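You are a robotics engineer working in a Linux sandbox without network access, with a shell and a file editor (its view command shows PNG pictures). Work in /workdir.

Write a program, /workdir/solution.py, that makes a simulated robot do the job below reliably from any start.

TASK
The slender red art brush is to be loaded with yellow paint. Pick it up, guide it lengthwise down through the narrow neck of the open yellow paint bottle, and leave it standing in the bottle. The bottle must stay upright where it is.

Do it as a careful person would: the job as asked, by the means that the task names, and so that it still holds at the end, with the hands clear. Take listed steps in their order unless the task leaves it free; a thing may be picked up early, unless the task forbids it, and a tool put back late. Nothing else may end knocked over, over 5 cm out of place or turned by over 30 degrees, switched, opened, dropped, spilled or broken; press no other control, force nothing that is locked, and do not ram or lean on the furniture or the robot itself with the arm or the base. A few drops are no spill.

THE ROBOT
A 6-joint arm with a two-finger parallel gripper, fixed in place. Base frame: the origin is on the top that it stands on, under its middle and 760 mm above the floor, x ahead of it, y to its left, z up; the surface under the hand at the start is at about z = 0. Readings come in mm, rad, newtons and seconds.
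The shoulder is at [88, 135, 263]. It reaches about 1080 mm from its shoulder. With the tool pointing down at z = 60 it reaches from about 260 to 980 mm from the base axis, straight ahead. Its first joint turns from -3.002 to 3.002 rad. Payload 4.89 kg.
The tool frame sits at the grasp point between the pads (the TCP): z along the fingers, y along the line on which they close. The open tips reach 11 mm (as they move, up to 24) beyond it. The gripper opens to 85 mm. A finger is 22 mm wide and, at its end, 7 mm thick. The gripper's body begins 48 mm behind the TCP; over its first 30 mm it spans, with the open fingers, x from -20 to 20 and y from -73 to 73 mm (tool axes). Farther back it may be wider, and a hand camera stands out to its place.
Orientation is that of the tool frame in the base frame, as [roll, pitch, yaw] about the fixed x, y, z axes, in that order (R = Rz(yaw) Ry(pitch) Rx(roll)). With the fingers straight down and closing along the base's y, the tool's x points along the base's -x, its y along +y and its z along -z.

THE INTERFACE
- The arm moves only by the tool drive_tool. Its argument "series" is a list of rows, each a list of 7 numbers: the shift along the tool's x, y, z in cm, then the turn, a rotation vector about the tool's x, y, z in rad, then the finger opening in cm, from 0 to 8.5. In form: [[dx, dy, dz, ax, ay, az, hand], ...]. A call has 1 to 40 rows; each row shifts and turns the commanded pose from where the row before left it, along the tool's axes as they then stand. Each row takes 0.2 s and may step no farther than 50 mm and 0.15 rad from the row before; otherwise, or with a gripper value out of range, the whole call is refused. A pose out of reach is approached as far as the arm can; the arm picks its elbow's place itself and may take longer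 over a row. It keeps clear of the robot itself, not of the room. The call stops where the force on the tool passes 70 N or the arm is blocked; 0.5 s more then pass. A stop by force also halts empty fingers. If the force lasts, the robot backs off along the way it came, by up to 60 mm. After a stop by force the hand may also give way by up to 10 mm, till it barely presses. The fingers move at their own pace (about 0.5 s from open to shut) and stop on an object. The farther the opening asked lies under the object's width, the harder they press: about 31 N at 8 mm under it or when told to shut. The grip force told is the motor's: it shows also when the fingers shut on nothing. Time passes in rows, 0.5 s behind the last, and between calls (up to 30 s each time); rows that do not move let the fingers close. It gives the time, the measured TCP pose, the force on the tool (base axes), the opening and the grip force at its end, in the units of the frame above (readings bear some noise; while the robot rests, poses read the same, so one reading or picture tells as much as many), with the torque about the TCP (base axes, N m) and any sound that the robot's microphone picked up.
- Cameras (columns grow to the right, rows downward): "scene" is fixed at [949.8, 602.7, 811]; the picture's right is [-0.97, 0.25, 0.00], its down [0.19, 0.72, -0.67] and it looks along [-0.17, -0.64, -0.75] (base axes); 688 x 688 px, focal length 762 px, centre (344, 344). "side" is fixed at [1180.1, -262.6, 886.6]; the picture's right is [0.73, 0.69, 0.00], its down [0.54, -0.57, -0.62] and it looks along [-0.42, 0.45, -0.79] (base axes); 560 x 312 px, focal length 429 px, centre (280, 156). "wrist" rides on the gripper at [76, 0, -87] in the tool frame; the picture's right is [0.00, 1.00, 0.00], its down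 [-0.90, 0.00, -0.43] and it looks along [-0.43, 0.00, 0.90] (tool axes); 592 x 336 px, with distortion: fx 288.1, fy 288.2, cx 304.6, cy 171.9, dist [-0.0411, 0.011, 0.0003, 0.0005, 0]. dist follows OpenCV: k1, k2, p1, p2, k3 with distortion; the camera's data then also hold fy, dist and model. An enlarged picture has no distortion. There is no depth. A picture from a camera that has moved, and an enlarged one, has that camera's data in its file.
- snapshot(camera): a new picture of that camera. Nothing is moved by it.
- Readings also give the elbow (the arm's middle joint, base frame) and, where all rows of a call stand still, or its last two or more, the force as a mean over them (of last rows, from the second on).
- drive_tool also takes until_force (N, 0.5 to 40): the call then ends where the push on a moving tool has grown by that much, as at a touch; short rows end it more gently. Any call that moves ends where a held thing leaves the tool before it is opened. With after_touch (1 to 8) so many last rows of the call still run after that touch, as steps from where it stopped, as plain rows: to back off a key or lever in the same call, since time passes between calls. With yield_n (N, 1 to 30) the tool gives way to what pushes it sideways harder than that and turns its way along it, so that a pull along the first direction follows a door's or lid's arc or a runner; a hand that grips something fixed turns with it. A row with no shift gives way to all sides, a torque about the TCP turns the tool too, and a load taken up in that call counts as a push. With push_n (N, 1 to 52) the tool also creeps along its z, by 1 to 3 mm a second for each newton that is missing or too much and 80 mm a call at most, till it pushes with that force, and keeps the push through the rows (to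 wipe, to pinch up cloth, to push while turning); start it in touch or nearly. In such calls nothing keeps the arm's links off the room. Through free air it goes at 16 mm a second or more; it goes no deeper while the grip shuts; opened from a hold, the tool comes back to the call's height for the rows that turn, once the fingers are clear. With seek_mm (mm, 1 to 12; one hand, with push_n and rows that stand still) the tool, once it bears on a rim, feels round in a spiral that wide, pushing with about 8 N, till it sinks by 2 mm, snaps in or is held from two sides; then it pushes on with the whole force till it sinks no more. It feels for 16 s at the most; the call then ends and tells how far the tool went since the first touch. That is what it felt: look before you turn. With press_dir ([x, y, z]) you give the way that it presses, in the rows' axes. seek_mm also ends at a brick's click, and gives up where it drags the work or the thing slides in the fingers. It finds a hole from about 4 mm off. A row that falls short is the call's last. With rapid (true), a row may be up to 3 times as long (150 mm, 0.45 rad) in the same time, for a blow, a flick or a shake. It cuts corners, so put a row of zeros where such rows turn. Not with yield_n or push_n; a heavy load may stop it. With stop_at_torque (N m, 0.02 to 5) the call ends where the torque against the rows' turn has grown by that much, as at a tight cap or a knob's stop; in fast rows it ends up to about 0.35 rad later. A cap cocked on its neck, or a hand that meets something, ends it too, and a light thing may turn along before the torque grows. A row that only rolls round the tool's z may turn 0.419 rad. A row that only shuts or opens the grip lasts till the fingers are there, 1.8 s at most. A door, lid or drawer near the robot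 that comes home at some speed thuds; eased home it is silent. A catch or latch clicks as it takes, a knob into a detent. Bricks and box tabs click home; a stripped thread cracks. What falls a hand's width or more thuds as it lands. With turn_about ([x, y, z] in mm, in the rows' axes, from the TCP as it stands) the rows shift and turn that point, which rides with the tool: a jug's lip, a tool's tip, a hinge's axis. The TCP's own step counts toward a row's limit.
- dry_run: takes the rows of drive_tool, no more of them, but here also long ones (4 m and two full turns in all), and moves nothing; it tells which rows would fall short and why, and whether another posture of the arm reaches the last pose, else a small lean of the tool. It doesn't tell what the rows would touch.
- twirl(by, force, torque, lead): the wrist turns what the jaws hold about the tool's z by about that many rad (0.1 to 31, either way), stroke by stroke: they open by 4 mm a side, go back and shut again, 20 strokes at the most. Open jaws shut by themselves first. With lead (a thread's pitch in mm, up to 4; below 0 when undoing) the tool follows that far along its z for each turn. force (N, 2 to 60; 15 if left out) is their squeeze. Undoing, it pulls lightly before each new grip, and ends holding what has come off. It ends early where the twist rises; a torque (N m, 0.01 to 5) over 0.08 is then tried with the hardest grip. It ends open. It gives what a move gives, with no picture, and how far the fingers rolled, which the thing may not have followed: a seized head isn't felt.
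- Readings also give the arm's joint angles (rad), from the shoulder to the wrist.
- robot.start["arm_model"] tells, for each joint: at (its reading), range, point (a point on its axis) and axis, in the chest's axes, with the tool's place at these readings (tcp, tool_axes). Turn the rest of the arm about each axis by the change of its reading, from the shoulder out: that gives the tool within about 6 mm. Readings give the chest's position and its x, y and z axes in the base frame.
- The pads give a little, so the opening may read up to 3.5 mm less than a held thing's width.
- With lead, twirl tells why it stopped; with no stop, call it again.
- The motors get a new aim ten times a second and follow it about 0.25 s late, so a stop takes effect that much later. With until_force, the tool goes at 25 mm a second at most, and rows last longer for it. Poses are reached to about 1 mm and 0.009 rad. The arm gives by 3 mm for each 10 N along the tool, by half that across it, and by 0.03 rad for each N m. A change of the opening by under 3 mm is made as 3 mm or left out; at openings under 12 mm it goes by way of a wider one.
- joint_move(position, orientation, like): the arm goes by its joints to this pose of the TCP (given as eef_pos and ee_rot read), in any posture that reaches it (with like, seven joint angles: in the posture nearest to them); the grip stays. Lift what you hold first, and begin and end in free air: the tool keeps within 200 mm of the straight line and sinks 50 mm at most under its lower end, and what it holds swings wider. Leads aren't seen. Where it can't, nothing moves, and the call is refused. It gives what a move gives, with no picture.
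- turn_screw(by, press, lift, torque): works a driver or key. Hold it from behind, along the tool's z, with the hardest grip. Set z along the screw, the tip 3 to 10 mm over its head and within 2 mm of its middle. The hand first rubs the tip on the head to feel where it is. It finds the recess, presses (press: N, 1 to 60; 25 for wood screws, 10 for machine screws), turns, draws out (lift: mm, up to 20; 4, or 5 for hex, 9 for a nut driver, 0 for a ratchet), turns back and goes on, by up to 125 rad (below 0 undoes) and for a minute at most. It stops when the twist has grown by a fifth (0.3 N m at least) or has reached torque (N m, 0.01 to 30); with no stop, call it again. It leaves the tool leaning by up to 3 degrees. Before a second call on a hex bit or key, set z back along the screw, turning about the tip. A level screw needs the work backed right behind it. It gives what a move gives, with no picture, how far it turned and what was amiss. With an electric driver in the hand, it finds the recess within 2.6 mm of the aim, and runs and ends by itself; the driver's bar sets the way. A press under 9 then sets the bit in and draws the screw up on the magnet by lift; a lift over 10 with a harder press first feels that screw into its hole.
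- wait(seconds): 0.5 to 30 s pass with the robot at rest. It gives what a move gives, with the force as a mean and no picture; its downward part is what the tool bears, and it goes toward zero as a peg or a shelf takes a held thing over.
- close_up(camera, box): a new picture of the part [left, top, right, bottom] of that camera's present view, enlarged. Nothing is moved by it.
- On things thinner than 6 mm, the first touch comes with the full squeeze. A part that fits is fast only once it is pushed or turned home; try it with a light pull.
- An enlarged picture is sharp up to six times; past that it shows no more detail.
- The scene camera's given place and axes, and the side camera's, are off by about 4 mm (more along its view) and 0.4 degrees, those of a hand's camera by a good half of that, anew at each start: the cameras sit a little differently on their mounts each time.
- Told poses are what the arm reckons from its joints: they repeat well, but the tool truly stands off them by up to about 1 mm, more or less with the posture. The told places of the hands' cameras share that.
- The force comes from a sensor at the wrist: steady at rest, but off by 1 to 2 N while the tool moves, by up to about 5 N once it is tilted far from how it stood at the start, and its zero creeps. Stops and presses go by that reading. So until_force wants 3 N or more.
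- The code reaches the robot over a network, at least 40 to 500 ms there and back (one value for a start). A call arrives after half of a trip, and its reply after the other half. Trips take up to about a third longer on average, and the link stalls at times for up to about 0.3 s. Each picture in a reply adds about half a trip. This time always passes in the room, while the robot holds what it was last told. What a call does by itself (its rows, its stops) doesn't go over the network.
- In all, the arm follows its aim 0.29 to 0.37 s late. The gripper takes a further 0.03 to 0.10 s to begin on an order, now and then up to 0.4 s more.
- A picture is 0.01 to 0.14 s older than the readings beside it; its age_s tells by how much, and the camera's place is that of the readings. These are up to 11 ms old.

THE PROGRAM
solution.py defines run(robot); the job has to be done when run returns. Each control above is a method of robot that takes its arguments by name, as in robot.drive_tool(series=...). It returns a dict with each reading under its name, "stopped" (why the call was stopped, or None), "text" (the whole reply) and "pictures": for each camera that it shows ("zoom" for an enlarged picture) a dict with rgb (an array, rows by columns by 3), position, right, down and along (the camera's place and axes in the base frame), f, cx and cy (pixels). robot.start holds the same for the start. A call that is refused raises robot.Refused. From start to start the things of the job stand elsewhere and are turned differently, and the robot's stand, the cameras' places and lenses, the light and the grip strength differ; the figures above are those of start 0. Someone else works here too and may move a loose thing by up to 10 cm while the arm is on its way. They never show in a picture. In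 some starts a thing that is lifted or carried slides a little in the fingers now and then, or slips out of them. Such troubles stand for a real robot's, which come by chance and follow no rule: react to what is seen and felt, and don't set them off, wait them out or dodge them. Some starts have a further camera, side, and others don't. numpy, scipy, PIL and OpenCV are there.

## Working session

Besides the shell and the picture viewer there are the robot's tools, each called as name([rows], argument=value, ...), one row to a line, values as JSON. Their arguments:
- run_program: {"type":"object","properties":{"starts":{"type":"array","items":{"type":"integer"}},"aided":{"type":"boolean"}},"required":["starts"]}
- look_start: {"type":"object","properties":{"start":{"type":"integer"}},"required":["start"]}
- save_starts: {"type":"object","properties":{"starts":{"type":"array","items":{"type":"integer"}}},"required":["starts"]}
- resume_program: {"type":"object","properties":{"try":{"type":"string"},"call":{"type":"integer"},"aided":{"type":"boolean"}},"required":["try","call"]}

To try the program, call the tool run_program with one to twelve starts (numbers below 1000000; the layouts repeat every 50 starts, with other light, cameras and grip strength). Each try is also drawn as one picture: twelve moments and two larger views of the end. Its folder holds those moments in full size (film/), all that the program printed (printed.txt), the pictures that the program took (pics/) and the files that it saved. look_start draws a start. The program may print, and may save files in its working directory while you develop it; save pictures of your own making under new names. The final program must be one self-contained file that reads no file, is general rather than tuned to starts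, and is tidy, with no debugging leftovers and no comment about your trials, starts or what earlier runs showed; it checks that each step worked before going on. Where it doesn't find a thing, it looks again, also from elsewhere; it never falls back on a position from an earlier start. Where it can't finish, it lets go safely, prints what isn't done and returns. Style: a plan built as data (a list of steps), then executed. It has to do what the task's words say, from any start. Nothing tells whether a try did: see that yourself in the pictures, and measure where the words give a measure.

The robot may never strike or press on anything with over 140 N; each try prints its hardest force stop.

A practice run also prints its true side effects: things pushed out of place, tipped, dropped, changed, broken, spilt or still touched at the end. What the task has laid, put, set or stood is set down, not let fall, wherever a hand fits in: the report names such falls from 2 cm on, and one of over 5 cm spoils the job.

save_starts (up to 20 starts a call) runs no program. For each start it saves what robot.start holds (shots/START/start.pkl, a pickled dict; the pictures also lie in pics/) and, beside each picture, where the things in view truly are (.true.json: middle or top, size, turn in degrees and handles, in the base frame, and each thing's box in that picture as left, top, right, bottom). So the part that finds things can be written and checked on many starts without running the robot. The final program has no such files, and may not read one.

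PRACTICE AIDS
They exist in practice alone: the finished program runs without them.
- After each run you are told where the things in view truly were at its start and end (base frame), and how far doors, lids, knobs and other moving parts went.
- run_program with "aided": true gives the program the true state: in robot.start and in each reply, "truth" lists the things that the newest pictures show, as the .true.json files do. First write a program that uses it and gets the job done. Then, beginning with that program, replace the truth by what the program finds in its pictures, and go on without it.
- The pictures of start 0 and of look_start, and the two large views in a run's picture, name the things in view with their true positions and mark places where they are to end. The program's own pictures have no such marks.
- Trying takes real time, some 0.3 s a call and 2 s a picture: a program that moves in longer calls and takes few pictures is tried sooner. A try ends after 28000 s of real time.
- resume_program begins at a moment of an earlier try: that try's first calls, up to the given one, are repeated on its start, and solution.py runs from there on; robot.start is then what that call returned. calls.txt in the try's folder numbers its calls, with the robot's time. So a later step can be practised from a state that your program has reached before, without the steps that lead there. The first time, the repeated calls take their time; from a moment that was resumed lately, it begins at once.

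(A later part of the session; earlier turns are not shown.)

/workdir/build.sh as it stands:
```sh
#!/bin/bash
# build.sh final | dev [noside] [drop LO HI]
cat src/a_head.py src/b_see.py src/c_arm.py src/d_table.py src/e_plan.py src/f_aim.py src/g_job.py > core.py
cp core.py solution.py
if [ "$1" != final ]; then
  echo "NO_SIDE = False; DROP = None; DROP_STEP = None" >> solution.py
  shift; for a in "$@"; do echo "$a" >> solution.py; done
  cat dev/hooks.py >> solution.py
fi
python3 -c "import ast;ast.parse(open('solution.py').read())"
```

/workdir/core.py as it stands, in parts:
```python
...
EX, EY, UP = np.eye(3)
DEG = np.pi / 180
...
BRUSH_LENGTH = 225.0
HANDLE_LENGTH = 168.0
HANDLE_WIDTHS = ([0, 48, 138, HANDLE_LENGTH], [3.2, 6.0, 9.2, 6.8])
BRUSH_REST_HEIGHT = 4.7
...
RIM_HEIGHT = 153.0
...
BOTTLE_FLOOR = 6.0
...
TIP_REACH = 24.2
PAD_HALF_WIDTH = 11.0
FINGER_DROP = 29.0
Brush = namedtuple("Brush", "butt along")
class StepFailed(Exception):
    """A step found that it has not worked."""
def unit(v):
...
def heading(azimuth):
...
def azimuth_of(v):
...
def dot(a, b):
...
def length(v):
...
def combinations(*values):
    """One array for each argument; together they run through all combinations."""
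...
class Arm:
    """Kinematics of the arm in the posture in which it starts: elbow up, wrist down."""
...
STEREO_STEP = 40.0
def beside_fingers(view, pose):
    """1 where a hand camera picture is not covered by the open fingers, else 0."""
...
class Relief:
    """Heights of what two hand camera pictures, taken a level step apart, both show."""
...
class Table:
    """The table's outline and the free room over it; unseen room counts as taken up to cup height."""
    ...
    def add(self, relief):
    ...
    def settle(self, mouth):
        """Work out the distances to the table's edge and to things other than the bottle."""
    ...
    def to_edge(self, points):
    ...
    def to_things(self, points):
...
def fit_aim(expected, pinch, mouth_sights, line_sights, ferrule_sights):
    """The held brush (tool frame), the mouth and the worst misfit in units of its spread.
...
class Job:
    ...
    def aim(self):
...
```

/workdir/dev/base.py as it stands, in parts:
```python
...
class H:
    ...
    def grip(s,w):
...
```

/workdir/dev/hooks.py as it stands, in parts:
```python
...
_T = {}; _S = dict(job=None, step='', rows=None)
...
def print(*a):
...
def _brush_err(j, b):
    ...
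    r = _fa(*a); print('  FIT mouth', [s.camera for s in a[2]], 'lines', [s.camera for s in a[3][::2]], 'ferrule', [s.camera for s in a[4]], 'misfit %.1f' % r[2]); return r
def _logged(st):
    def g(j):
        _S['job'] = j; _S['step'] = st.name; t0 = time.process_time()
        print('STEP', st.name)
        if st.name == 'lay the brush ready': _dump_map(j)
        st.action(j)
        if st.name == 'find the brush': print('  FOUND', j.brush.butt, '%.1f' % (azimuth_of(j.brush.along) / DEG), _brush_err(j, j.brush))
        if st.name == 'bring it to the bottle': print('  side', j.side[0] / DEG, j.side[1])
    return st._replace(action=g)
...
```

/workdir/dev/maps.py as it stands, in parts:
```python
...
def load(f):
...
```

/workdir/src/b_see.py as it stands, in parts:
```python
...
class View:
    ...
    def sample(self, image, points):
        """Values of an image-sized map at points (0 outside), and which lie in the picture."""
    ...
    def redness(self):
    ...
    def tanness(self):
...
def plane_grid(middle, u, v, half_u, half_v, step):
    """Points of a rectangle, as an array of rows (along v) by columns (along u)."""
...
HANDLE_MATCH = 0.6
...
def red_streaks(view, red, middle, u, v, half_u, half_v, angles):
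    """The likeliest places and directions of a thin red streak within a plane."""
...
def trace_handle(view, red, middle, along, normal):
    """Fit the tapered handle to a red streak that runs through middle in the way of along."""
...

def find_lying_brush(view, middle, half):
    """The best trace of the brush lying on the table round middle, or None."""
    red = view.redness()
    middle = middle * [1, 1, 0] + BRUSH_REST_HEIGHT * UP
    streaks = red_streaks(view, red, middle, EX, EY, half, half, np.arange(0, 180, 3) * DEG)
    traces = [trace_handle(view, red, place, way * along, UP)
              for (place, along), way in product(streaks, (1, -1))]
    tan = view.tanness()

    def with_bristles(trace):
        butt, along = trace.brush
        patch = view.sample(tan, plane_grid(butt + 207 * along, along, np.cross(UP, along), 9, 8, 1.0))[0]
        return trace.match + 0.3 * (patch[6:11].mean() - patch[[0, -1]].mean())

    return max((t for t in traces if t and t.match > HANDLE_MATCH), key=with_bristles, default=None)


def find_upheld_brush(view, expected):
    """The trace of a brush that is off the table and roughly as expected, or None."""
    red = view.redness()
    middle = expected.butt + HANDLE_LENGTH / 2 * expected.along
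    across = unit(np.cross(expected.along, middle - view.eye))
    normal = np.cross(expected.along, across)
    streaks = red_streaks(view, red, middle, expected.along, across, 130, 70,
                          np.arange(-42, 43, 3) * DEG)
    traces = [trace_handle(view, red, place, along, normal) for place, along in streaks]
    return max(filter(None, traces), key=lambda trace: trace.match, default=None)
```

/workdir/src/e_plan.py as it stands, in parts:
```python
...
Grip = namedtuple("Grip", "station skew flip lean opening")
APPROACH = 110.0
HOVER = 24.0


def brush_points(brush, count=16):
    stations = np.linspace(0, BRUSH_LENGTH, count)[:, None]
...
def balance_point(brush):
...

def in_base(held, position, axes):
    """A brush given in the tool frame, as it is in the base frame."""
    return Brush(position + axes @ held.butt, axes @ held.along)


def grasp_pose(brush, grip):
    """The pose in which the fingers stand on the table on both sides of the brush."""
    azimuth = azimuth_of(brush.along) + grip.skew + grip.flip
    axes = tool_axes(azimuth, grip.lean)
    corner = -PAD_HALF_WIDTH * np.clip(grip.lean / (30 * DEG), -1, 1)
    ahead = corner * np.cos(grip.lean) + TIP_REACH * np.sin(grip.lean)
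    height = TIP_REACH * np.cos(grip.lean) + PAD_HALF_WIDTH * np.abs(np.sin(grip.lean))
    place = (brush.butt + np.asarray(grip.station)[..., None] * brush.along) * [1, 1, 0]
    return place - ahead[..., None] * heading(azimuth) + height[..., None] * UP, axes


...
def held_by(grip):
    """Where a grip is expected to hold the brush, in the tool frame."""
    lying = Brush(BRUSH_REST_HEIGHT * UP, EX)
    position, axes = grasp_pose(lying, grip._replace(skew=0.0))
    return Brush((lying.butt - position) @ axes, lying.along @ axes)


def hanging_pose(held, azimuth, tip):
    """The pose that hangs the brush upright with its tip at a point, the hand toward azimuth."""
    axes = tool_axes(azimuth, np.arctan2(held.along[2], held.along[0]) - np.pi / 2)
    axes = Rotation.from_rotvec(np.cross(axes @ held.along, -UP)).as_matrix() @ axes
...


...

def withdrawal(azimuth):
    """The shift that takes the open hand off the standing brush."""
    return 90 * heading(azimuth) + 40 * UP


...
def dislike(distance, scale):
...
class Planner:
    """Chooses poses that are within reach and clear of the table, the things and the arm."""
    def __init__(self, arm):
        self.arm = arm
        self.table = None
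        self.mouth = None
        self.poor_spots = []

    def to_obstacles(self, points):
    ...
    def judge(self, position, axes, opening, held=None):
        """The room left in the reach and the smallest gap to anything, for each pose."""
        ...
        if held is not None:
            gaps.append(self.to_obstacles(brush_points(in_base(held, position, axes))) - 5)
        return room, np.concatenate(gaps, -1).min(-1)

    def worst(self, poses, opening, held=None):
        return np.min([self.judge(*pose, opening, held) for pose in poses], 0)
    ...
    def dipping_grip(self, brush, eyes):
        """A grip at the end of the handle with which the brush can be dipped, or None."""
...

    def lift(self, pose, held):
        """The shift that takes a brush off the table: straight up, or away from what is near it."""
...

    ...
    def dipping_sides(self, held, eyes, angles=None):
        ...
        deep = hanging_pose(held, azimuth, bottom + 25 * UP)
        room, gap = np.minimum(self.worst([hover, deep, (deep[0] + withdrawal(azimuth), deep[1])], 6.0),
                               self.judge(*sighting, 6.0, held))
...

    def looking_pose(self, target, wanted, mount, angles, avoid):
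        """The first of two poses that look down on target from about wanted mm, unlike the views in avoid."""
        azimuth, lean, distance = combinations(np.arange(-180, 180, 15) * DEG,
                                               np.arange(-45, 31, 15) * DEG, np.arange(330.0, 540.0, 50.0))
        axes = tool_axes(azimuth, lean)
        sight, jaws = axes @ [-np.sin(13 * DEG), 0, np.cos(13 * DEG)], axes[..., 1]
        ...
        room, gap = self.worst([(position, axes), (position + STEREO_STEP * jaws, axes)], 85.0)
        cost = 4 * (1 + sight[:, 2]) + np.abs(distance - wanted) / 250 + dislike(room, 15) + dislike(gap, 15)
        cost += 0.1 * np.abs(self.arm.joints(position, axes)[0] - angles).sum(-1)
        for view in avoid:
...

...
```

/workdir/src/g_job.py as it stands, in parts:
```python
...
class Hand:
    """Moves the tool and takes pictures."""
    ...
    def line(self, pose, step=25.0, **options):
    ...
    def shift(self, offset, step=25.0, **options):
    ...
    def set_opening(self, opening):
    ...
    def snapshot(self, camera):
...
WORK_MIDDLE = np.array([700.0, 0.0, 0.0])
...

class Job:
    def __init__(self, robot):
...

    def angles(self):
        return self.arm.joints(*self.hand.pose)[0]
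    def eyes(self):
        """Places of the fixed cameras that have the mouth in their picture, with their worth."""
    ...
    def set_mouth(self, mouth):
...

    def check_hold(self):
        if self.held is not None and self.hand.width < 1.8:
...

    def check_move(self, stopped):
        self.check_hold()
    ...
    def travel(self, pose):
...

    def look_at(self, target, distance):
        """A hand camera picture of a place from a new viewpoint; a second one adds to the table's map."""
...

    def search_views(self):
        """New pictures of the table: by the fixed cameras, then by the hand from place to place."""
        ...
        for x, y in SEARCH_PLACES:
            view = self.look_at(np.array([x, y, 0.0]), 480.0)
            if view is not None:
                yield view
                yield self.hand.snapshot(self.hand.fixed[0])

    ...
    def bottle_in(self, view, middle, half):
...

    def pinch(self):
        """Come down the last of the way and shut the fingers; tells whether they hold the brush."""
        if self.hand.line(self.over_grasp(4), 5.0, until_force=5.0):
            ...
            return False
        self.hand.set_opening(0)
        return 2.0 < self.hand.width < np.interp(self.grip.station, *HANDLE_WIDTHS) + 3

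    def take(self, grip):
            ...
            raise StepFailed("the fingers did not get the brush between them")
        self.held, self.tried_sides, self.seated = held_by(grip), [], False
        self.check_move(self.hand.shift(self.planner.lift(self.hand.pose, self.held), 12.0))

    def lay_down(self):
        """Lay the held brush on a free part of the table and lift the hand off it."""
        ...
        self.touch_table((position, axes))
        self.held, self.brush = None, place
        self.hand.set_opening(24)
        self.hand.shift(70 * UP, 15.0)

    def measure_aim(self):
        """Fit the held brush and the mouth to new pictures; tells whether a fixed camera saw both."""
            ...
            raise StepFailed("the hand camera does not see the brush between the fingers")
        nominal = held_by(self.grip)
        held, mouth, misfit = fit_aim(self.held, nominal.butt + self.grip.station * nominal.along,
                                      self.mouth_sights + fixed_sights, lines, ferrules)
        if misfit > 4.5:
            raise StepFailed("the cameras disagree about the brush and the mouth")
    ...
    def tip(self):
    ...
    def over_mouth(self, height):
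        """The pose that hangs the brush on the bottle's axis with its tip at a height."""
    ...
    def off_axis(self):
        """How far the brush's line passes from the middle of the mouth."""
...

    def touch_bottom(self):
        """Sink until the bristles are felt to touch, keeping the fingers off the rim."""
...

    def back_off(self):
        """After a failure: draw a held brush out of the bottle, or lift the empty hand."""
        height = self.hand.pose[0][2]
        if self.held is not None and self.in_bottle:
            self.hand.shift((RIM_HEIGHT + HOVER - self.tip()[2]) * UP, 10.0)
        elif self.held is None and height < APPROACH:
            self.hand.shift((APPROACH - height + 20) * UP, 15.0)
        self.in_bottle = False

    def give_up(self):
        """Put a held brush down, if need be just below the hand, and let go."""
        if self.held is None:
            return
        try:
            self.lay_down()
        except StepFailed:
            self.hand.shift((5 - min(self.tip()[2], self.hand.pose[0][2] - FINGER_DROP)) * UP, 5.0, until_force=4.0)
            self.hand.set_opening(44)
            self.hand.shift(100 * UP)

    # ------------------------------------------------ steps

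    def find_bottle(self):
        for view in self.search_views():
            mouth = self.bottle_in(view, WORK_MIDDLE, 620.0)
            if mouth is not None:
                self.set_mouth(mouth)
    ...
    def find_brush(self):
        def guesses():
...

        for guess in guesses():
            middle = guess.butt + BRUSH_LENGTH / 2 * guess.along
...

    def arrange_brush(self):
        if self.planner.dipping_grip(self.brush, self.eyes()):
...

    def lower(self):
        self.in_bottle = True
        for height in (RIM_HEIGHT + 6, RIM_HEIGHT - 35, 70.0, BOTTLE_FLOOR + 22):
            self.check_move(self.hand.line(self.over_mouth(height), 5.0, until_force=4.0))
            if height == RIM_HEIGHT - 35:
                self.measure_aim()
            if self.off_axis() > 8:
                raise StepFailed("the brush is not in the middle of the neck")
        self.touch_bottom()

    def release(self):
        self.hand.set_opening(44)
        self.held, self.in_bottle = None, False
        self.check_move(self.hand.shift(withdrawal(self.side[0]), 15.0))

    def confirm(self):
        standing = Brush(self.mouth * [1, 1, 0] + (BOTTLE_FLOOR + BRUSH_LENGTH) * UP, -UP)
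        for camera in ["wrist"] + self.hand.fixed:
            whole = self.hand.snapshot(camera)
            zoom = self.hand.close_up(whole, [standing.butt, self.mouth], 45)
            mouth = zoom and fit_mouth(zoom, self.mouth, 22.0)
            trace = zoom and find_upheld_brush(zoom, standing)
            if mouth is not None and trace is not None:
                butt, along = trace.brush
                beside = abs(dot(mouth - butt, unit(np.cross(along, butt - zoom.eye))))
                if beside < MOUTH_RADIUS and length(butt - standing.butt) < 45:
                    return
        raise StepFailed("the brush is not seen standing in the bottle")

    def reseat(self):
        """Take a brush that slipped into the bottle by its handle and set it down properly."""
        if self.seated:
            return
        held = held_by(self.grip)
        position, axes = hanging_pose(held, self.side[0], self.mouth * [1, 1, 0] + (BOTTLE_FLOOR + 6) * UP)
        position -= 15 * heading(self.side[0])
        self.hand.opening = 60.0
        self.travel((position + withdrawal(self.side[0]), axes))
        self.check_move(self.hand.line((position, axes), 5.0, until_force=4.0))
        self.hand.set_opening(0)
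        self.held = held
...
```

```bash
cd /workdir && grep -v '^#' runs/009_start23/log.txt | tail -60; ls runs/009_start23 | head -120
```

```text
  #38 drive t=52 9 [851.2, 197.9, 395.4] w 85.3 F [1.9, 0.8, 0.3]  
  #40 drive t=53 2 [817.0, 177.6, 395.7] w 85.3 F [2.3, 0.3, 0.4]  
  #42 drive t=56 8 [781.7, 13.9, 432.1] w 85.3 F [0.2, 0.8, -0.1]  
  #44 drive t=58 2 [743.2, 24.9, 431.8] w 85.3 F [-0.1, -0.2, 0.1]  
STEP lay the brush ready
  GRIP st 125 skew 0 flip 0 lean 0 open 20 room,gap [140.   32.2]
  #46 drive t=63 15 [809.7, 90.3, 133.8] w 20.1 F [0.1, 1.6, 0.9]  
  LOOK #49 [921.9  36.1   4.7] 153.3 centre err [ 1.4 -0.4 -0.3] true yaw 153.0 z [-2.0, 12.0]
  #50 drive t=65 5 [810.3, 92.2, 69.6] w 20.1 F [0.1, 0.5, 0.1]  
  LOOK #51 [921.7  35.7   4.7] 153.2 centre err [ 1.4 -0.5 -0.3] true yaw 153.0 z [-2.0, 12.0]
  #52 drive t=68 9 [810.4, 92.5, 28.5] w 20.1 F [0.4, 1.2, 0.6]  
  LOOK #53 [921.7  35.7   4.7] 153.2 centre err [ 1.3 -0.5 -0.3] true yaw 153.0 z [-2.0, 12.0]
  #54 drive t=70 8 [810.1, 92.1, 24.3] w 20.1 F [-0.1, 1.1, 1.3] stopped in row 8: the force on the tool changed by as much a 
  #55 drive t=71 1 [810.1, 92.2, 24.4] w 20.1 F [0.2, 0.5, 0.9]  
  #56 drive t=73 2 [810.1, 92.2, 24.5] w 9.2 F [0.2, 1.4, 1.1]  
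  #57 drive t=74 4 [810.1, 92.2, 69.0] w 9.2 F [-0.5, 1.3, 0.6]  
  #58 drive t=82 31 [811.4, 119.0, 69.6] w 9.2 F [0.1, 0.2, 0.2]  
  #59 drive t=83 4 [810.8, 118.6, 29.5] w 9.2 F [-0.6, 0.7, 1.2]  
  #60 drive t=86 9 [810.8, 118.6, 24.3] w 8.8 F [-0.4, 0.4, 1.0] stopped in row 9: the force on the tool changed by as much a 
  #61 drive t=87 1 [810.8, 118.6, 24.3] w 8.8 F [-0.4, 0.5, 0.8]  
  #62 drive t=88 2 [810.8, 118.6, 24.3] w 23.5 F [-0.3, -0.1, 0.0]  
  #63 drive t=90 5 [810.7, 118.6, 94.6] w 24.1 F [0.1, 1.4, -0.2]  
  #64 drive t=94 19 [811.8, 108.2, 237.6] w 85.3 F [-0.5, 1.1, -0.3]  
  #66 drive t=96 2 [791.6, 142.8, 237.6] w 85.3 F [-0.1, 0.9, -0.2]  
STEP pick up the brush
  GRIP st 48 skew 0 flip 0 lean 40 open 24 room,gap [121.8  25.7]
  #68 drive t=102 19 [735.1, 159.6, 135.8] w 23.5 F [1.9, 1.6, -0.1]  
  LOOK #70 [704.6 179.9   4.7] -30.0 centre err [ 1.  -1.5 -0.3] true yaw -31.0 z [-2.0, 12.0]
  #71 drive t=104 5 [740.8, 159.6, 70.9] w 23.5 F [2.5, 2.3, 0.0]  
  LOOK #72 [705.6 179.5   4.7] -30.2 centre err [ 1.8 -2.  -0.3] true yaw -31.0 z [-2.0, 12.0]
  #73 drive t=106 9 [741.0, 159.6, 29.7] w 23.5 F [1.7, 1.9, -1.1]  
  LOOK #74 [705.5 179.4   4.7] -30.2 centre err [ 1.7 -2.1 -0.3] true yaw -31.0 z [-2.0, 12.0]
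  #75 drive t=108 8 [740.8, 158.6, 25.5] w 24.1 F [1.9, 2.3, 0.3] stopped in row 8: the force on the tool changed by as much a 
  #76 drive t=109 1 [740.7, 158.6, 25.5] w 24.1 F [2.0, 2.2, -0.6]  
  #77 drive t=111 2 [740.7, 158.7, 25.7] w 5.1 F [1.9, 2.4, -0.4]  
  #78 drive t=112 4 [740.5, 158.3, 70.7] w 5.1 F [1.3, 2.0, -0.5]  
STEP bring it to the bottle
  #79 drive t=120 37 [581.8, 150.4, 311.6] w 5.1 F [2.2, 3.1, -1.4]  
  FIT mouth ['wrist', 'scene', 'side'] lines ['scene', 'side', 'wrist'] ferrule ['scene', 'side', 'wrist'] misfit 0.7
  AIM #86 off 91.5 tip [595.8 140.9 129.3] pitch -1.1 yaw -0.3 slide -1.8 mouth [648.4  65.6 152.9] centre err [-1.   1.5 -0.2] true yaw 23.0 z [129.0, 354.0] mouth err [-2.6  1.6]
  side 150.0 -1
STEP aim at the mouth
  TEST DROP in aim at the mouth [610.7, 104.8, 361.3] None
  #88 drive t=125 2 [610.7, 104.8, 361.3] w 0.0 F [1.5, 2.8, -1.2]  
aim at the mouth: the brush has slipped out of the fingers
STEP let go
  #89 drive t=127 2 [610.7, 104.8, 361.3] w 43.5 F [1.9, 2.9, -1.0]  
  #90 drive t=129 7 [532.6, 149.9, 400.7] w 43.5 F [2.3, 3.4, -1.3]  
STEP check that it stands
STEP set it down if it fell in
  #93 drive t=131 5 [565.6, 113.9, 236.0] w 59.5 F [1.9, 3.0, -0.7]  
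  #94 drive t=136 20 [643.2, 68.6, 196.3] w 59.5 F [1.9, 3.5, -1.3]  
  #95 drive t=138 2 [643.4, 68.8, 196.7] w 4.4 F [2.7, 3.3, -1.1]  
  #96 drive t=140 6 [643.5, 68.9, 226.2] w 4.4 F [2.5, 2.9, -1.0]  
  #97 drive t=145 30 [644.2, 68.7, 195.5] w 4.4 F [2.3, 3.0, 0.1] stopped in row 24: the force on the tool changed by as much  
  #98 drive t=146 2 [644.2, 68.7, 195.5] w 43.9 F [1.5, 3.1, -0.5]  
  #99 drive t=148 7 [566.5, 113.5, 235.7] w 43.9 F [2.6, 2.6, -1.3]  
STEP clear the hand away
  #102 drive t=150 5 [540.1, 127.5, 335.9] w 43.9 F [1.8, 2.5, -1.3]  
The brush stands in the yellow paint bottle.
calls.txt
film
film.png
log.txt
map020.npz
map045.npz
pics
printed.txt
solution.py
v001_snap_scene.pkl
v002_clos_scene.pkl
v003_snap_scene.pkl
v005_snap_wrist.pkl
v007_snap_wrist.pkl
v009_snap_wrist.pkl
v011_snap_wrist.pkl
v012_clos_wrist.pkl
v014_snap_wrist.pkl
v016_snap_wrist.pkl
v018_snap_wrist.pkl
v020_snap_wrist.pkl
v023_clos_scene.pkl
v024_clos_side.pkl
v025_snap_wrist.pkl
v027_snap_wrist.pkl
v030_snap_wrist.pkl
v032_snap_wrist.pkl
v034_snap_wrist.pkl
v036_snap_wrist.pkl
v037_clos_wrist.pkl
v039_snap_wrist.pkl
v041_snap_wrist.pkl
v043_snap_wrist.pkl
v045_snap_wrist.pkl
v047_clos_scene.pkl
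v048_clos_side.pkl
v049_snap_wrist.pkl
v051_snap_wrist.pkl
v053_snap_wrist.pkl
v065_snap_wrist.pkl
v067_snap_wrist.pkl
v069_clos_scene.pkl
v070_snap_wrist.pkl
v072_snap_wrist.pkl
v074_snap_wrist.pkl
v080_snap_wrist.pkl
v081_clos_wrist.pkl
v082_clos_scene.pkl
v083_clos_side.pkl
v084_clos_scene.pkl
v085_clos_side.pkl
v086_snap_wrist.pkl
v091_snap_wrist.pkl
v092_clos_wrist.pkl
v100_snap_wrist.pkl
v101_clos_wrist.pkl
```

```bash
cd /workdir && grep -E 'STEP|TEST|: |GRIP' runs/009_start6/log.txt | grep -v '^  #' | tail -40; grep -A40 'TEST DROP' runs/009_start6/log.txt | cut -c1-170 | head -30; tail -22 runs/009_start6/log.txt | cut -c1-200; cat runs/009_start6/printed.txt; python3 - <<'E'
import json,glob
print(json.dumps(json.load(open(glob.glob('shots/6/pics/*scene*.true.json')[0])))[:2500])
E
```

```text
STEP find the bottle
STEP find the brush
STEP survey the table
STEP lay the brush ready
STEP pick up the brush
  GRIP st 48 skew -7 flip 0 lean 40 open 24 room,gap [54.4 25.7]
STEP bring it to the bottle
STEP aim at the mouth
  TEST DROP in aim at the mouth [640.7, 91.2, 361.5] None
aim at the mouth: the brush has slipped out of the fingers
STEP let go
STEP check that it stands
check that it stands: the brush is not seen standing in the bottle
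STEP find the bottle
STEP find the brush
STEP survey the table
STEP lay the brush ready
STEP pick up the brush
  GRIP st 48 skew 0 flip 0 lean 40 open 24 room,gap [124.   18.8]
STEP bring it to the bottle
STEP aim at the mouth
STEP lower it to the bottom
STEP let go
STEP check that it stands
STEP set it down if it fell in
STEP clear the hand away
  TEST DROP in aim at the mouth [640.7, 91.2, 361.5] None
  #38 drive t=54 2 [640.7, 91.3, 361.5] w 0.0 F [0.0, 2.2, 1.2]  
aim at the mouth: the brush has slipped out of the fingers
STEP let go
  #39 drive t=56 2 [640.7, 91.2, 361.5] w 43.9 F [0.1, 2.3, 1.3]  
  #40 drive t=58 7 [677.8, 172.7, 401.4] w 43.9 F [-0.7, 1.9, 1.0]  
STEP check that it stands
check that it stands: the brush is not seen standing in the bottle
STEP find the bottle
STEP find the brush
  #49 drive t=62 9 [874.0, -5.2, 237.3] w 85.3 F [-0.8, 1.3, -0.1]  
  #51 drive t=64 2 [911.9, -15.2, 236.9] w 85.3 F [-0.9, 0.2, -0.3]  
  #54 drive t=69 9 [591.2, 114.9, 238.0] w 85.3 F [0.2, 0.4, 0.3]  
  #56 drive t=70 2 [631.9, 115.3, 237.7] w 85.3 F [-0.6, 0.6, -0.1]  
  FOUND [515.6  77.4   4.7] 21.0 centre err [-2.4 -0.3  0.7] true yaw 20.0 z [-5.0, 13.0]
STEP survey the table
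  #58 drive t=73 5 [574.2, 23.2, 404.2] w 85.3 F [-0.4, 0.7, -0.8]  
  #60 drive t=74 2 [609.6, 2.8, 403.2] w 85.3 F [-0.4, 0.9, -0.4]  
  #63 drive t=79 12 [470.6, 93.9, 433.2] w 85.3 F [-0.3, 0.3, 0.6]  
  #65 drive t=80 2 [498.5, 122.3, 433.4] w 85.3 F [-0.5, 0.5, -0.2]  
STEP lay the brush ready
STEP pick up the brush
  GRIP st 48 skew 0 flip 0 lean 40 open 24 room,gap [124.   18.8]
  #67 drive t=86 21 [555.0, 93.2, 136.1] w 24.1 F [-0.3, 2.2, -2.3]  
  LOOK #70 [516.5  77.9   4.7] 21.4 centre err [-1.8  0.8  0.7] true yaw 20.0 z [-5.0, 13.0]
  #71 drive t=88 5 [554.5, 92.9, 70.3] w 24.1 F [0.5, 2.9, -1.8]  
  LOOK #72 [516.5  77.7   4.7] 21.4 centre err [-1.7  0.8  0.7] true yaw 20.0 z [-5.0, 13.0]
  #73 drive t=91 9 [554.3, 93.0, 29.0] w 24.1 F [1.1, 3.4, -2.1]  
  LOOK #74 [517.4  78.2   4.7] 21.5 centre err [-0.9  1.5  0.7] true yaw 20.0 z [-5.0, 13.0]
  #75 drive t=93 7 [555.0, 93.7, 25.4] w 24.1 F [0.7, 2.6, -1.7] stopped in row 7: the force on the tool changed by as much a 
  AIM #86 off 95.3 tip [535.7  89.3 127. ] pitch -0.2 yaw 1.0 slide 0.5 mouth [629.3  69.7 153.1] centre err [-0.9  0.6 -0.5] true yaw 121.0 z [127.0, 352.0] mouth err [-1.7 -0.3]
  side -165.0 -1
STEP aim at the mouth
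  #87 drive t=108 8 [608.8, 63.8, 361.6] w 5.1 F [0.4, 3.6, -3.2]  
  FIT mouth ['wrist', 'scene', 'side'] lines ['scene', 'side', 'wrist'] ferrule ['scene', 'side', 'wrist'] misfit 0.6
  AIM #92 off 1.6 tip [630.2  68.6 177.2] pitch -0.2 yaw 0.8 slide 0.4 mouth [629.4  69.9 153.1] centre err [-1.4 -0.1 -0.3] true yaw 114.0 z [177.0, 402.0] mouth err [-1.6 -0.1]
STEP lower it to the bottom
  #93 drive t=111 4 [609.7, 64.4, 344.0] w 5.1 F [0.7, 3.4, -2.5]  
  #94 drive t=113 9 [608.6, 64.3, 302.4] w 5.1 F [1.7, 4.0, -2.8]  
  FIT mouth ['wrist', 'scene', 'side'] lines ['scene', 'side', 'wrist'] ferrule ['scene', 'side', 'wrist'] misfit 0.5
  AIM #99 off 0.9 tip [628.7  69.9 118. ] pitch -0.2 yaw 0.8 slide 0.3 mouth [629.7  69.8 153.1] centre err [-1.1  0.8 -0.5] true yaw 123.0 z [118.0, 343.0] mouth err [-1.3 -0.2]
  #100 drive t=117 10 [608.8, 65.3, 254.0] w 5.1 F [0.6, 3.8, -3.2]  
  #101 drive t=120 9 [609.3, 63.9, 212.1] w 5.1 F [0.5, 4.3, -2.9]  
  #102 drive t=124 21 [609.0, 64.0, 188.5] w 5.1 F [0.4, 3.6, -2.3] stopped in row 19: the force on the tool changed by as much  
STEP let go
  #103 drive t=126 2 [609.0, 64.0, 188.5] w 43.9 F [0.6, 3.7, -2.7]  
  #104 drive t=128 7 [522.0, 40.2, 227.4] w 43.9 F [1.4, 4.2, -3.1]  
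STEP check that it stands
STEP set it down if it fell in
STEP clear the hand away
  #107 drive t=131 5 [493.3, 31.6, 327.6] w 43.9 F [-0.6, 3.1, -2.9]  
The brush stands in the yellow paint bottle.
aim at the mouth: the brush has slipped out of the fingers
check that it stands: the brush is not seen standing in the bottle
The brush stands in the yellow paint bottle.
{"time_s": 0.0, "things": [{"name": "art brush", "centre": [895.0, -7.0, 5.0], "size": [225.0, 9.0, 10.0], "yaw": 96.0, "tilt": 0, "foot_top_z": [0.0, 10.0], "box": [450, 505, 555, 635]}, {"name": "yellow paint bottle", "centre": [631.0, 70.0, 77.0], "size": [52.0, 52.0, 153.0], "yaw": -5.0, "tilt": 0, "foot_top_z": [0.0, 153.0], "box": [376, 329, 417, 426]}]}
```

```bash
cd /workdir && cp -r src src_v2 && cp dev/hooks.py dev/hooks_v2.py && python3 - <<'E'
import re
def sub(path, old, new):
    s=open(path).read(); assert s.count(old)==1,(path,old,s.count(old)); open(path,'w').write(s.replace(old,new))

# ---- pictures
s=open('src/b_see.py').read()
i=s.index('def find_lying_brush'); j=s.index('def find_upheld_brush')
s=s[:i]+'''def find_brush_in_plane(view, middle, u, v, half, least_match):
    """The best trace of a brush taken to lie round middle in the plane of u and v, or None."""
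    red, tan, normal = view.redness(), view.tanness(), np.cross(u, v)
    streaks = red_streaks(view, red, middle, u, v, half, half, np.arange(0, 180, 3) * DEG)
    traces = [trace_handle(view, red, place, way * along, normal)
              for (place, along), way in product(streaks, (1, -1))]

    def likelihood(trace):
        butt, along = trace.brush
        end = plane_grid(butt + 207 * along, along, np.cross(normal, along), 9, 8, 1.0)
        patch = view.sample(tan, end)[0]
        bristles = patch[6:11].mean() - patch[[0, -1]].mean()
        return trace.match + 0.3 * bristles - 0.3 * along[2] ** 3

    return max((t for t in traces if t and t.match > least_match), key=likelihood, default=None)


def find_lying_brush(view, middle, half):
    """The best trace of the brush lying on the table round middle, or None."""
    middle = middle * [1, 1, 0] + BRUSH_REST_HEIGHT * UP
    return find_brush_in_plane(view, middle, EX, EY, half, HANDLE_MATCH)


def triangulate_brush(first, second, near):
    """The brush in space from two pictures taken a step apart, or None where they do not tell."""
    sight = unit(near - first.eye)
    u = unit(np.cross(first.axes[1], sight))
    one, other = (find_brush_in_plane(view, near, u, np.cross(sight, u), 240.0, 0.4)
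                  for view in (first, second))
    if one is None or other is None:
        return None
    normal = unit(np.cross(other.brush.along, other.brush.butt - second.eye))
    apart = dot(second.eye - first.eye, normal)
    rays = one.brush.butt + np.outer(one.seen, one.brush.along) - first.eye
    ends = first.eye + rays * (apart / (rays @ normal))[:, None]
    if abs(apart) < 15 or length(ends - near).max() > 350 or ends[:, 2].min() < -20:
        return None
    middle, along = ends.mean(0), unit(ends[1] - ends[0])
    trace = find_brush_in_plane(first, middle, along, unit(np.cross(along, middle - first.eye)), 90.0, 0.5)
    if trace is None:
        return None
    butt, along = trace.brush
    return Brush(butt + trace.seen[0] * along if along[2] < 0 else butt, along)


'''+s[j:]
open('src/b_see.py','w').write(s)

# ---- planner
sub('src/e_plan.py','''def in_base(held, position, axes):''','''def is_raised(brush):
    return max(brush.butt[2], brush.butt[2] + HANDLE_LENGTH * brush.along[2]) > 22


def to_brush(points, brush):
    station = np.clip(dot(points - brush.butt, brush.along), 0, BRUSH_LENGTH)
    return length(points - brush.butt - station[..., None] * brush.along)


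def in_base(held, position, axes):''')
sub('src/e_plan.py','''def hanging_pose(held, azimuth, tip):''','''def plucking_pose(brush, grip, roll):
    """The pose in which a grip takes a raised brush, and the side it comes from, rolled about the brush."""
    level = unit(np.cross(UP + 1e-3 * EX, brush.along))
    side = np.cos(roll)[..., None] * np.cross(brush.along, level) + np.sin(roll)[..., None] * level
    frame = np.stack([np.broadcast_to(brush.along, side.shape), np.cross(side, brush.along), side], -1)
    position, axes = grasp_pose(Brush(0 * UP, EX), grip)
    position = position - (BRUSH_REST_HEIGHT + PLUCK_DEPTH) * UP
    return (brush.butt + np.einsum("...ij,...j->...i", frame, position), frame @ axes), side


def pulling_clear(brush):
    """The shift that takes a raised brush off or out of what props it."""
    steep = abs(brush.along[2]) > 0.6
    return 8 * UP + (130 * np.sign(brush.along[2]) * brush.along if steep else 50 * UP)


def hanging_pose(held, azimuth, tip):''')
sub('src/e_plan.py','''HOVER = 24.0
''','''HOVER = 24.0
PLUCK_DEPTH = 7.0
PLUCK_APPROACH = 70.0
''')
sub('src/e_plan.py','''        self.poor_spots = []
''','''        self.raised_brush = None
        self.poor_spots = []
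''')
sub('src/e_plan.py','''            gaps.append(self.to_obstacles(brush_points(in_base(held, position, axes))) - 5)
''','''            gaps.append(self.to_obstacles(brush_points(in_base(held, position, axes))) - 5)
        elif self.raised_brush is not None:
            gaps.append(to_brush(centres, self.raised_brush) - radii)
''')
sub('src/e_plan.py','''    def lift(self, pose, held):''','''    def plucking_grip(self, brush):
        """A grip and a roll with which a raised brush can be taken and drawn clear, or None."""
        station, lean, roll = combinations(np.arange(13.0, 160.0, 9.0), np.array([0, 20, 40, 52]) * DEG,
                                           np.arange(-180, 180, 10) * DEG)
        (position, axes), side = plucking_pose(brush, Grip(station, 0.0, 0.0, lean, 0.0), roll)
        shifts = (0 * side, 25 * side, PLUCK_APPROACH * side, pulling_clear(brush))
        best, best_cost = None, np.inf
        for opening in (44.0, 26.0):
            room, gap = self.worst([(position + shift, axes) for shift in shifts], opening)
            tips = position + TIP_REACH * axes[..., 2]
            lowest = tips[:, 2] - np.abs(axes[:, 2, :2]) @ [PAD_HALF_WIDTH, opening / 2 + 7]
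            cost = 2 * dislike(room, 15) + 4 * dislike(gap, 8) + np.abs(station - 40) / 100
            cost += np.abs(lean - 40 * DEG) + np.abs(axes[:, 2, 1])
            cost[(room < 5) | (gap < 0) | (lowest < 1)] = np.inf
            i = np.argmin(cost)
            if cost[i] < best_cost:
                best, best_cost = (Grip(station[i], 0.0, 0.0, lean[i], opening), roll[i]), cost[i]
        return best

    def lift(self, pose, held):''')
sub('src/e_plan.py','''def withdrawal(azimuth):
    """The shift that takes the open hand off the standing brush."""
    return 90 * heading(azimuth) + 40 * UP
''','''def withdrawal(axes):
    """The shift that takes the open hand off the standing brush."""
    return 40 * UP - 90 * heading(azimuth_of(axes[..., 2]))
''')
sub('src/e_plan.py','withdrawal(azimuth), deep[1])','withdrawal(deep[1]), deep[1])')
sub('src/e_plan.py','''    def looking_pose(self, target, wanted, mount, angles, avoid):
        """The first of two poses that look down on target from about wanted mm, unlike the views in avoid."""
        azimuth, lean, distance = combinations(np.arange(-180, 180, 15) * DEG,
                                               np.arange(-45, 31, 15) * DEG, np.arange(330.0, 540.0, 50.0))
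''','''    def looking_pose(self, target, wanted, across, mount, angles, avoid):
        """The first of two poses that look at target from about wanted mm, unlike the views in avoid.

        They look from above, or square to the direction across if that is given.
        """
        azimuth, lean, distance = combinations(np.arange(-180, 180, 15) * DEG,
                                               np.arange(-45, 31, 15) * DEG, np.arange(330.0, 540.0, 50.0))
''')
sub('src/e_plan.py','''        cost = 4 * (1 + sight[:, 2]) + np.abs(distance - wanted) / 250 + dislike(room, 15) + dislike(gap, 15)
''','''        cost = 4 * (1 + sight[:, 2]) if across is None else 4 * (sight @ across) ** 2 + 3 * (jaws @ across) ** 2
        cost += np.abs(distance - wanted) / 250 + dislike(room, 15) + dislike(gap, 15)
''')
E
grep -n "hand.shift(withdrawal\|self.side\b" src/g_job.py | head -30
```

```text
89:        self.side = None
278:        return hanging_pose(self.held, self.side[0], self.mouth * [1, 1, 0] + height * UP)
378:        self.side = (fresh or sides)[0]
379:        self.tried_sides.append(self.side[0])
380:        self.travel(hanging_pose(self.held, self.side[0], sighting_tip(self.mouth, *self.side)))
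414:        self.check_move(self.hand.shift(withdrawal(self.side[0]), 15.0))
435:        position, axes = hanging_pose(held, self.side[0], self.mouth * [1, 1, 0] + (BOTTLE_FLOOR + 6) * UP)
436:        position -= 15 * heading(self.side[0])
438:        self.travel((position + withdrawal(self.side[0]), axes))
448:        self.hand.shift(30 * heading(self.side[0]) + 100 * UP)
```

```bash
cd /workdir && python3 - <<'E'
def sub(path, old, new):
    s=open(path).read(); assert s.count(old)==1,(path,old,s.count(old)); open(path,'w').write(s.replace(old,new))
def between(path, a, b, new):
    s=open(path).read(); i=s.index(a); j=s.index(b,i) if b else len(s); open(path,'w').write(s[:i]+new+s[j:])
P='src/e_plan.py'; G='src/g_job.py'
sub(P,'''def grasp_pose(brush, grip):''','''def in_tool(brush, position, axes):
    return Brush((brush.butt - position) @ axes, brush.along @ axes)


def grasp_pose(brush, grip):''')
sub(P,'''    position, axes = grasp_pose(lying, grip._replace(skew=0.0))
    return Brush((lying.butt - position) @ axes, lying.along @ axes)
''','''    return in_tool(lying, *grasp_pose(lying, grip._replace(skew=0.0)))
''')

between(G,'class Job:','    def angles(self):','''HELD, LYING, PROPPED, FALLEN_IN, STANDING = "held", "lying", "propped", "fallen in", "standing"


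class Job:
    def __init__(self, robot):
        self.hand = Hand(robot)
        self.arm = Arm(robot.start)
        self.planner = Planner(self.arm)
        self.table = Table()
        self.last_looks = []
        self.mouth = None
        self.mouth_by_camera = {}
        self.mouth_sights = []
        self.brush = None
        self.grip = None
        self.held = None
        self.pinch_point = None
        self.side = None
        self.tried_sides = []
        self.dipping = False
        self.seated = False

    @property
    def state(self):
        """How the brush is, as far as is known."""
        if self.held is not None:
            return HELD
        if self.brush is None or not is_raised(self.brush):
            return LYING
        at_shoulder = self.brush.butt + 100 * self.brush.along
        if self.brush.along[2] > -0.9 or length((at_shoulder - self.mouth)[:2]) > 20:
            return PROPPED
        return STANDING if self.seated else FALLEN_IN

    # ------------------------------------------------ helpers

''')
between(G,'    def check_hold(self):','    def check_move(self','''    def set_brush(self, brush):
        self.brush, self.held = brush, None
        self.planner.raised_brush = brush if is_raised(brush) else None

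    def note_hold(self, held):
        self.held, self.tried_sides, self.seated = held, [], False
        self.pinch_point = held.butt + self.grip.station * held.along

    def note_parting(self):
        """Expect the brush right under the place where it was held."""
        brush = in_base(self.held, *self.hand.pose)
        fall = min(brush.butt[2], self.tip()[2]) - BRUSH_REST_HEIGHT
        self.set_brush(Brush(brush.butt - fall * UP, brush.along))

    def check_hold(self):
        if self.held is not None and self.hand.width < 1.8:
            self.note_parting()
            raise StepFailed("the brush has slipped out of the fingers")

''')
between(G,'    def look_at(self','    def search_views','''    def look_at(self, target, distance, across=None):
        """Two hand camera pictures of a place from a new viewpoint; those from above add to the map."""
        pose = self.planner.looking_pose(target, distance, across, self.hand.mount, self.angles(),
                                         self.last_looks)
        if pose is None:
            return None
        self.hand.opening = 85.0
        self.travel(pose)
        first = self.hand.snapshot("wrist")
        self.check_move(self.hand.shift(STEREO_STEP * pose[1][:, 1]))
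        second = self.hand.snapshot("wrist")
        if across is None:
            self.table.add(Relief(first, second, beside_fingers(second, self.hand.pose)))
            if self.mouth is not None:
                self.table.settle(self.mouth)
                self.planner.table = self.table
        self.last_looks = self.last_looks[-3:] + [second]
        return first, second

    def sight_brush(self, guess):
        """Look at where the brush is expected; tells whether it was seen well, lying or raised."""
        for _ in range(3):
            if is_raised(guess):
                target = guess.butt + (50 if guess.along[2] < -0.6 else 100) * guess.along
                views = self.look_at(target, 330.0, guess.along)
            else:
                target = guess.butt + BRUSH_LENGTH / 2 * guess.along
                views = self.look_at(target, 330.0)
            if views is None:
                return False
            seen = triangulate_brush(*views, target)
            if seen is None or not is_raised(seen):
                trace = find_lying_brush(views[1], target, 240.0)
                if trace is None or trace.match < 0.75 or trace.seen[1] - trace.seen[0] < 145:
                    return False
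                self.set_brush(trace.brush)
                return True
            self.set_brush(seen)
            if is_raised(guess) and length(seen.butt - guess.butt) < 45:
                return True
            guess = seen
        return False

''')
sub(G,'''            view = self.look_at(np.array([x, y, 0.0]), 480.0)
            if view is not None:
                yield view
''','''            views = self.look_at(np.array([x, y, 0.0]), 480.0)
            if views is not None:
                yield views[1]
''')
sub(G,'''        self.hand.set_opening(0)
        return 2.0 < self.hand.width < np.interp(self.grip.station, *HANDLE_WIDTHS) + 3
''','''        return self.shut()
''')
sub(G,'''    def pinch(self):
''','''    def shut(self):
        """Shut the fingers; tells whether they have the handle between them."""
        self.hand.set_opening(0)
        return 2.0 < self.hand.width < np.interp(self.grip.station, *HANDLE_WIDTHS) + 3

    def pinch(self):
''')
sub(G,'''        self.held, self.tried_sides, self.seated = held_by(grip), [], False
        self.check_move(self.hand.shift(self.planner.lift(self.hand.pose, self.held), 12.0))
''','''        self.note_hold(held_by(grip))
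        self.check_move(self.hand.shift(self.planner.lift(self.hand.pose, self.held), 12.0))

    def pluck(self):
        """Take hold of a raised brush from the side."""
        choice = self.planner.plucking_grip(self.brush)
        if choice is None:
            raise StepFailed("the raised brush cannot be reached")
        self.grip, roll = choice
        (position, axes), side = plucking_pose(self.brush, self.grip, roll)
        before = position + PLUCK_APPROACH * side, axes
        self.hand.opening = self.grip.opening
        self.travel(before)
        if self.hand.line((position, axes), 5.0, until_force=4.0) or not self.shut():
            self.hand.set_opening(self.grip.opening)
            self.hand.line(before, 10.0)
            raise StepFailed("the fingers did not get the raised brush between them")
        self.note_hold(in_tool(self.brush, position, axes))
''')
sub(G,'''        self.held, self.brush = None, place
        self.hand.set_opening(24)
''','''        self.set_brush(place)
        self.hand.set_opening(24)
''')
sub(G,'''        nominal = held_by(self.grip)
        held, mouth, misfit = fit_aim(self.held, nominal.butt + self.grip.station * nominal.along,
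                                      self.mouth_sights + fixed_sights, lines, ferrules)
''','''        held, mouth, misfit = fit_aim(self.held, self.pinch_point, self.mouth_sights + fixed_sights,
                                      lines, ferrules)
''')
between(G,'    def touch_bottom(self):','    # ------------------------------------------------ steps','''    def back_off(self):
        """After a failure: draw a held brush out of the bottle, or take the empty hand back."""
        height = self.hand.pose[0][2]
        if self.held is not None:
            if self.dipping:
                self.hand.shift((RIM_HEIGHT + HOVER - self.tip()[2]) * UP, 10.0)
        elif self.dipping:
            self.hand.set_opening(44)
            self.hand.shift(withdrawal(self.hand.pose[1]), 15.0)
        elif height < APPROACH:
            self.hand.shift((APPROACH - height + 20) * UP, 15.0)
        self.dipping = False

    def put_down(self):
        """Free the hand: lay the brush down, if need be just where it is."""
        try:
            self.lay_down()
        except StepFailed:
            if self.held is not None:
                lowest = min(self.tip()[2], self.hand.pose[0][2] - FINGER_DROP)
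                self.hand.shift((5 - lowest) * UP, 5.0, until_force=4.0)
                self.note_parting()
                self.hand.set_opening(44)
                self.hand.shift(100 * UP)

''')
between(G,'        for guess in guesses():','    def arrange_brush','''        if not any(self.sight_brush(guess) for guess in guesses()):
            raise StepFailed("no camera sees the red brush")

    def survey(self):
        views = self.look_at(self.mouth, 400.0)
        mouth = views and self.bottle_in(views[1], self.mouth, 160.0)
        if mouth is None:
            raise StepFailed("the hand camera does not see the bottle's mouth")
        if length(mouth - self.mouth) > 25:
            self.mouth_by_camera = {}
        self.set_mouth(mouth)
        self.look_at(self.brush.butt * [1, 1, 0], 530.0)
        if self.state == LYING and self.planner.dipping_grip(self.brush, self.eyes()) is None:
            self.look_at((2 * balance_point(self.brush) + WORK_MIDDLE) / 3, 530.0)

    def lay_flat(self):
        self.pluck()
        self.check_move(self.hand.shift(pulling_clear(self.brush), 8.0, until_force=6.0))
        self.lay_down()
        self.find_brush()

''')
between(G,'    def lower(self):',None,'''    def lower(self):
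        self.dipping = True
        for height in (RIM_HEIGHT + 6, RIM_HEIGHT - 35, 70.0, BOTTLE_FLOOR + 22):
            self.check_move(self.hand.line(self.over_mouth(height), 5.0, until_force=4.0))
            if height == RIM_HEIGHT - 35:
                self.measure_aim()
            if self.off_axis() > 8:
                raise StepFailed("the brush is not in the middle of the neck")

    def retake(self):
        self.pluck()
        self.dipping = True
        self.check_move(self.hand.shift(30 * UP, 6.0))

    def touch_bottom(self):
        spare = self.hand.pose[0][2] - FINGER_DROP - RIM_HEIGHT
        touched = self.hand.shift(-min(spare, self.tip()[2] + 6) * UP, 1.5, until_force=3.0)
        self.check_hold()
        if self.tip()[2] > BOTTLE_FLOOR + (24 if touched else 12):
            raise StepFailed("the bristles do not reach the bottom")

    def release(self):
        self.note_parting()
        self.hand.set_opening(44)
        self.seated, self.dipping = True, False
        self.check_move(self.hand.shift(withdrawal(self.hand.pose[1]), 15.0))

    def confirm(self):
        if not self.sight_brush(self.brush) or self.state != STANDING:
            raise StepFailed("the brush is not seen standing in the bottle")


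# A step runs when the brush is in the state named (None: in any).  After a failure the plan goes
# on at the step if_failed; a brush that has left the fingers is always looked for first.
Step = namedtuple("Step", "name action when if_failed")

PLAN = [
    Step("find the bottle", Job.find_bottle, None, "find the bottle"),
    Step("find the brush", Job.find_brush, None, "find the brush"),
    Step("survey the table", Job.survey, None, "find the bottle"),
    Step("lay the brush flat", Job.lay_flat, PROPPED, "find the brush"),
    Step("lay the brush ready", Job.arrange_brush, LYING, "find the brush"),
    Step("pick up the brush", Job.pick_up, LYING, "find the brush"),
    Step("bring it to the bottle", Job.bring_to_bottle, HELD, "bring it to the bottle"),
    Step("aim at the mouth", Job.aim, HELD, "bring it to the bottle"),
    Step("lower it through the neck", Job.lower, HELD, "bring it to the bottle"),
    Step("take hold of it again", Job.retake, FALLEN_IN, "find the brush"),
    Step("set it on the bottom", Job.touch_bottom, HELD, "bring it to the bottle"),
    Step("let go", Job.release, HELD, "check that it stands"),
    Step("check that it stands", Job.confirm, None, "find the bottle"),
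]
MOST_FAILURES = 20


def run(robot):
    job = Job(robot)
    names = [step.name for step in PLAN]
    index = failures = 0
    while index < len(PLAN):
        step = PLAN[index]
        try:
            if step.when in (None, job.state):
                step.action(job)
            index += 1
        except (StepFailed, robot.Refused) as problem:
            print(f"{step.name}: {problem}")
            failures += 1
            job.back_off()
            index = names.index(step.if_failed)
            if job.state == HELD and (PLAN[index].when != HELD or failures > MOST_FAILURES):
                job.put_down()
            if job.state != HELD and PLAN[index].when == HELD:
                index = names.index("find the brush")
            if failures > MOST_FAILURES:
                print("Not done: the brush has not been seen standing in the bottle; stopped at:", step.name)
                return
    print("The brush stands in the yellow paint bottle.")
''')
E
grep -n "in_bottle\|self.brush = " src/g_job.py
```

```text
89:        self.brush = None
250:        self.brush = Brush(butt, along)
```

```bash
cd /workdir && python3 - <<'E'
def sub(path, old, new):
    s=open(path).read(); assert s.count(old)==1,(path,old,s.count(old)); open(path,'w').write(s.replace(old,new))
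H='dev/hooks.py'
sub(H,"def _logged(st):",'''_tb = triangulate_brush
def triangulate_brush(a, b, near):
    r = _tb(a, b, near); t = _T.get('art brush')
    print('  TRI #%d' % _S['job'].hand.robot.n, 'near', near, None if r is None else (r.butt, 100 * r.along), _brush_err(None, r), 'tilt', t and t['tilt'])
    return r
_pg = Planner.plucking_grip
def plucking_grip(p, b):
    r = _pg(p, b)
    if r: print('  PLUCK st %.0f lean %.0f open %.0f roll %.0f' % (r[0].station, r[0].lean / DEG, r[0].opening, r[1] / DEG), np.array(p.judge(*plucking_pose(b, *r)[0], r[0].opening)))
    return r
Planner.plucking_grip = plucking_grip
def _cup(j):
    T = j.table
    taken = (T.gap < 0); lab, n = ndimage.label(taken[:, :, 8] & ~taken[:, :, 12])
    best = None
    for k in range(1, n + 1):
        pts = T.points[:, :, 0][lab == k]; c = pts.mean(0); r = length(pts - c).max()
        print('  blob', c, len(pts), '%.0f' % r)
        if 40 < len(pts) < 130 and r < 62 and 380 < length(c) < 930 and (best is None or r < best[0]): best = r, c * [1, 1, 0]
    return best and best[1]
def _stage(j, mode):
    rng = np.random.default_rng(int(j.mouth[0] * 100)); az = j.side[0]
    cup = _cup(j) if mode in ('cup', 'across') else None
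    if cup is None and mode in ('cup', 'across'): mode = 'lean'
    print('STAGE', mode, cup)
    def tilt(pose, about, vec):
        R = Rotation.from_rotvec(vec).as_matrix(); return about + R @ (pose[0] - about), R @ pose[1]
    if mode == 'in':
        j.aim(); j.hand.line(j.over_mouth(rng.uniform(60, 170)), 5.0)
    if mode == 'lean':
        d = rng.uniform(55, 90)
        for a in az + np.array([40, -40, 0, 80, -80]) * DEG * j.side[1]:
            tip = j.mouth * [1, 1, 0] + d * heading(a) + 2 * UP
            if j.table.to_things(tip[None] + 10 * UP)[0] > 10: break
        pose = hanging_pose(j.held, az, tip)
        j.travel((pose[0] + 150 * UP, pose[1])); j.hand.line((pose[0] + 5 * UP, pose[1]), 15.0)
        j.hand.line(tilt(pose, tip, np.cross(UP, -heading(a)) * np.arctan2(d - 42, 125)), 5.0, until_force=4.0)
    if mode == 'cup':
        az = azimuth_of(-cup) + rng.uniform(-1, 1)
        pose = hanging_pose(j.held, az, cup + 10 * UP)
        j.travel((pose[0] + 130 * UP, pose[1])); j.hand.line(pose, 10.0, until_force=4.0)
    if mode == 'across':
        best = None
        for a in rng.permutation(np.arange(0, 360, 15)) * DEG:
            b = Brush(cup - rng.choice([130, 185, 65]) * heading(a), heading(a))
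            p, ax = grasp_pose(b, j.grip._replace(skew=0.0)); room, gap = j.planner.judge(p + 100 * UP, ax, 24.0)
            if room > 20 and gap > 0 and j.planner.to_obstacles(brush_points(b) + 120 * UP).min() > 15 and j.table.to_edge(brush_points(b)).min() > 40: break
        j.travel((p + 140 * UP, ax)); j.hand.line((p + 84 * UP, ax), 10.0, until_force=4.0)
    j.note_parting(); j.hand.set_opening(30); j.hand.shift(-50 * j.hand.pose[1][:, 2]); j.hand.robot.wait(seconds=1.5) if False else None
    raise StepFailed('staged')
def _logged(st):''')
sub(H,"        st.action(j)\n","""        if st.name == 'aim at the mouth' and STAGE and not _S.get('staged'):
            _S['staged'] = True; _stage(j, STAGE[int(j.mouth[0] * 1000) % len(STAGE)])
        st.action(j)
""")
sub('build.sh','DROP_STEP = None"','DROP_STEP = None; STAGE = None"')
E
./build.sh dev "STAGE=('lean',)" && python3 -c "import solution"
```

```text
(no output)
```

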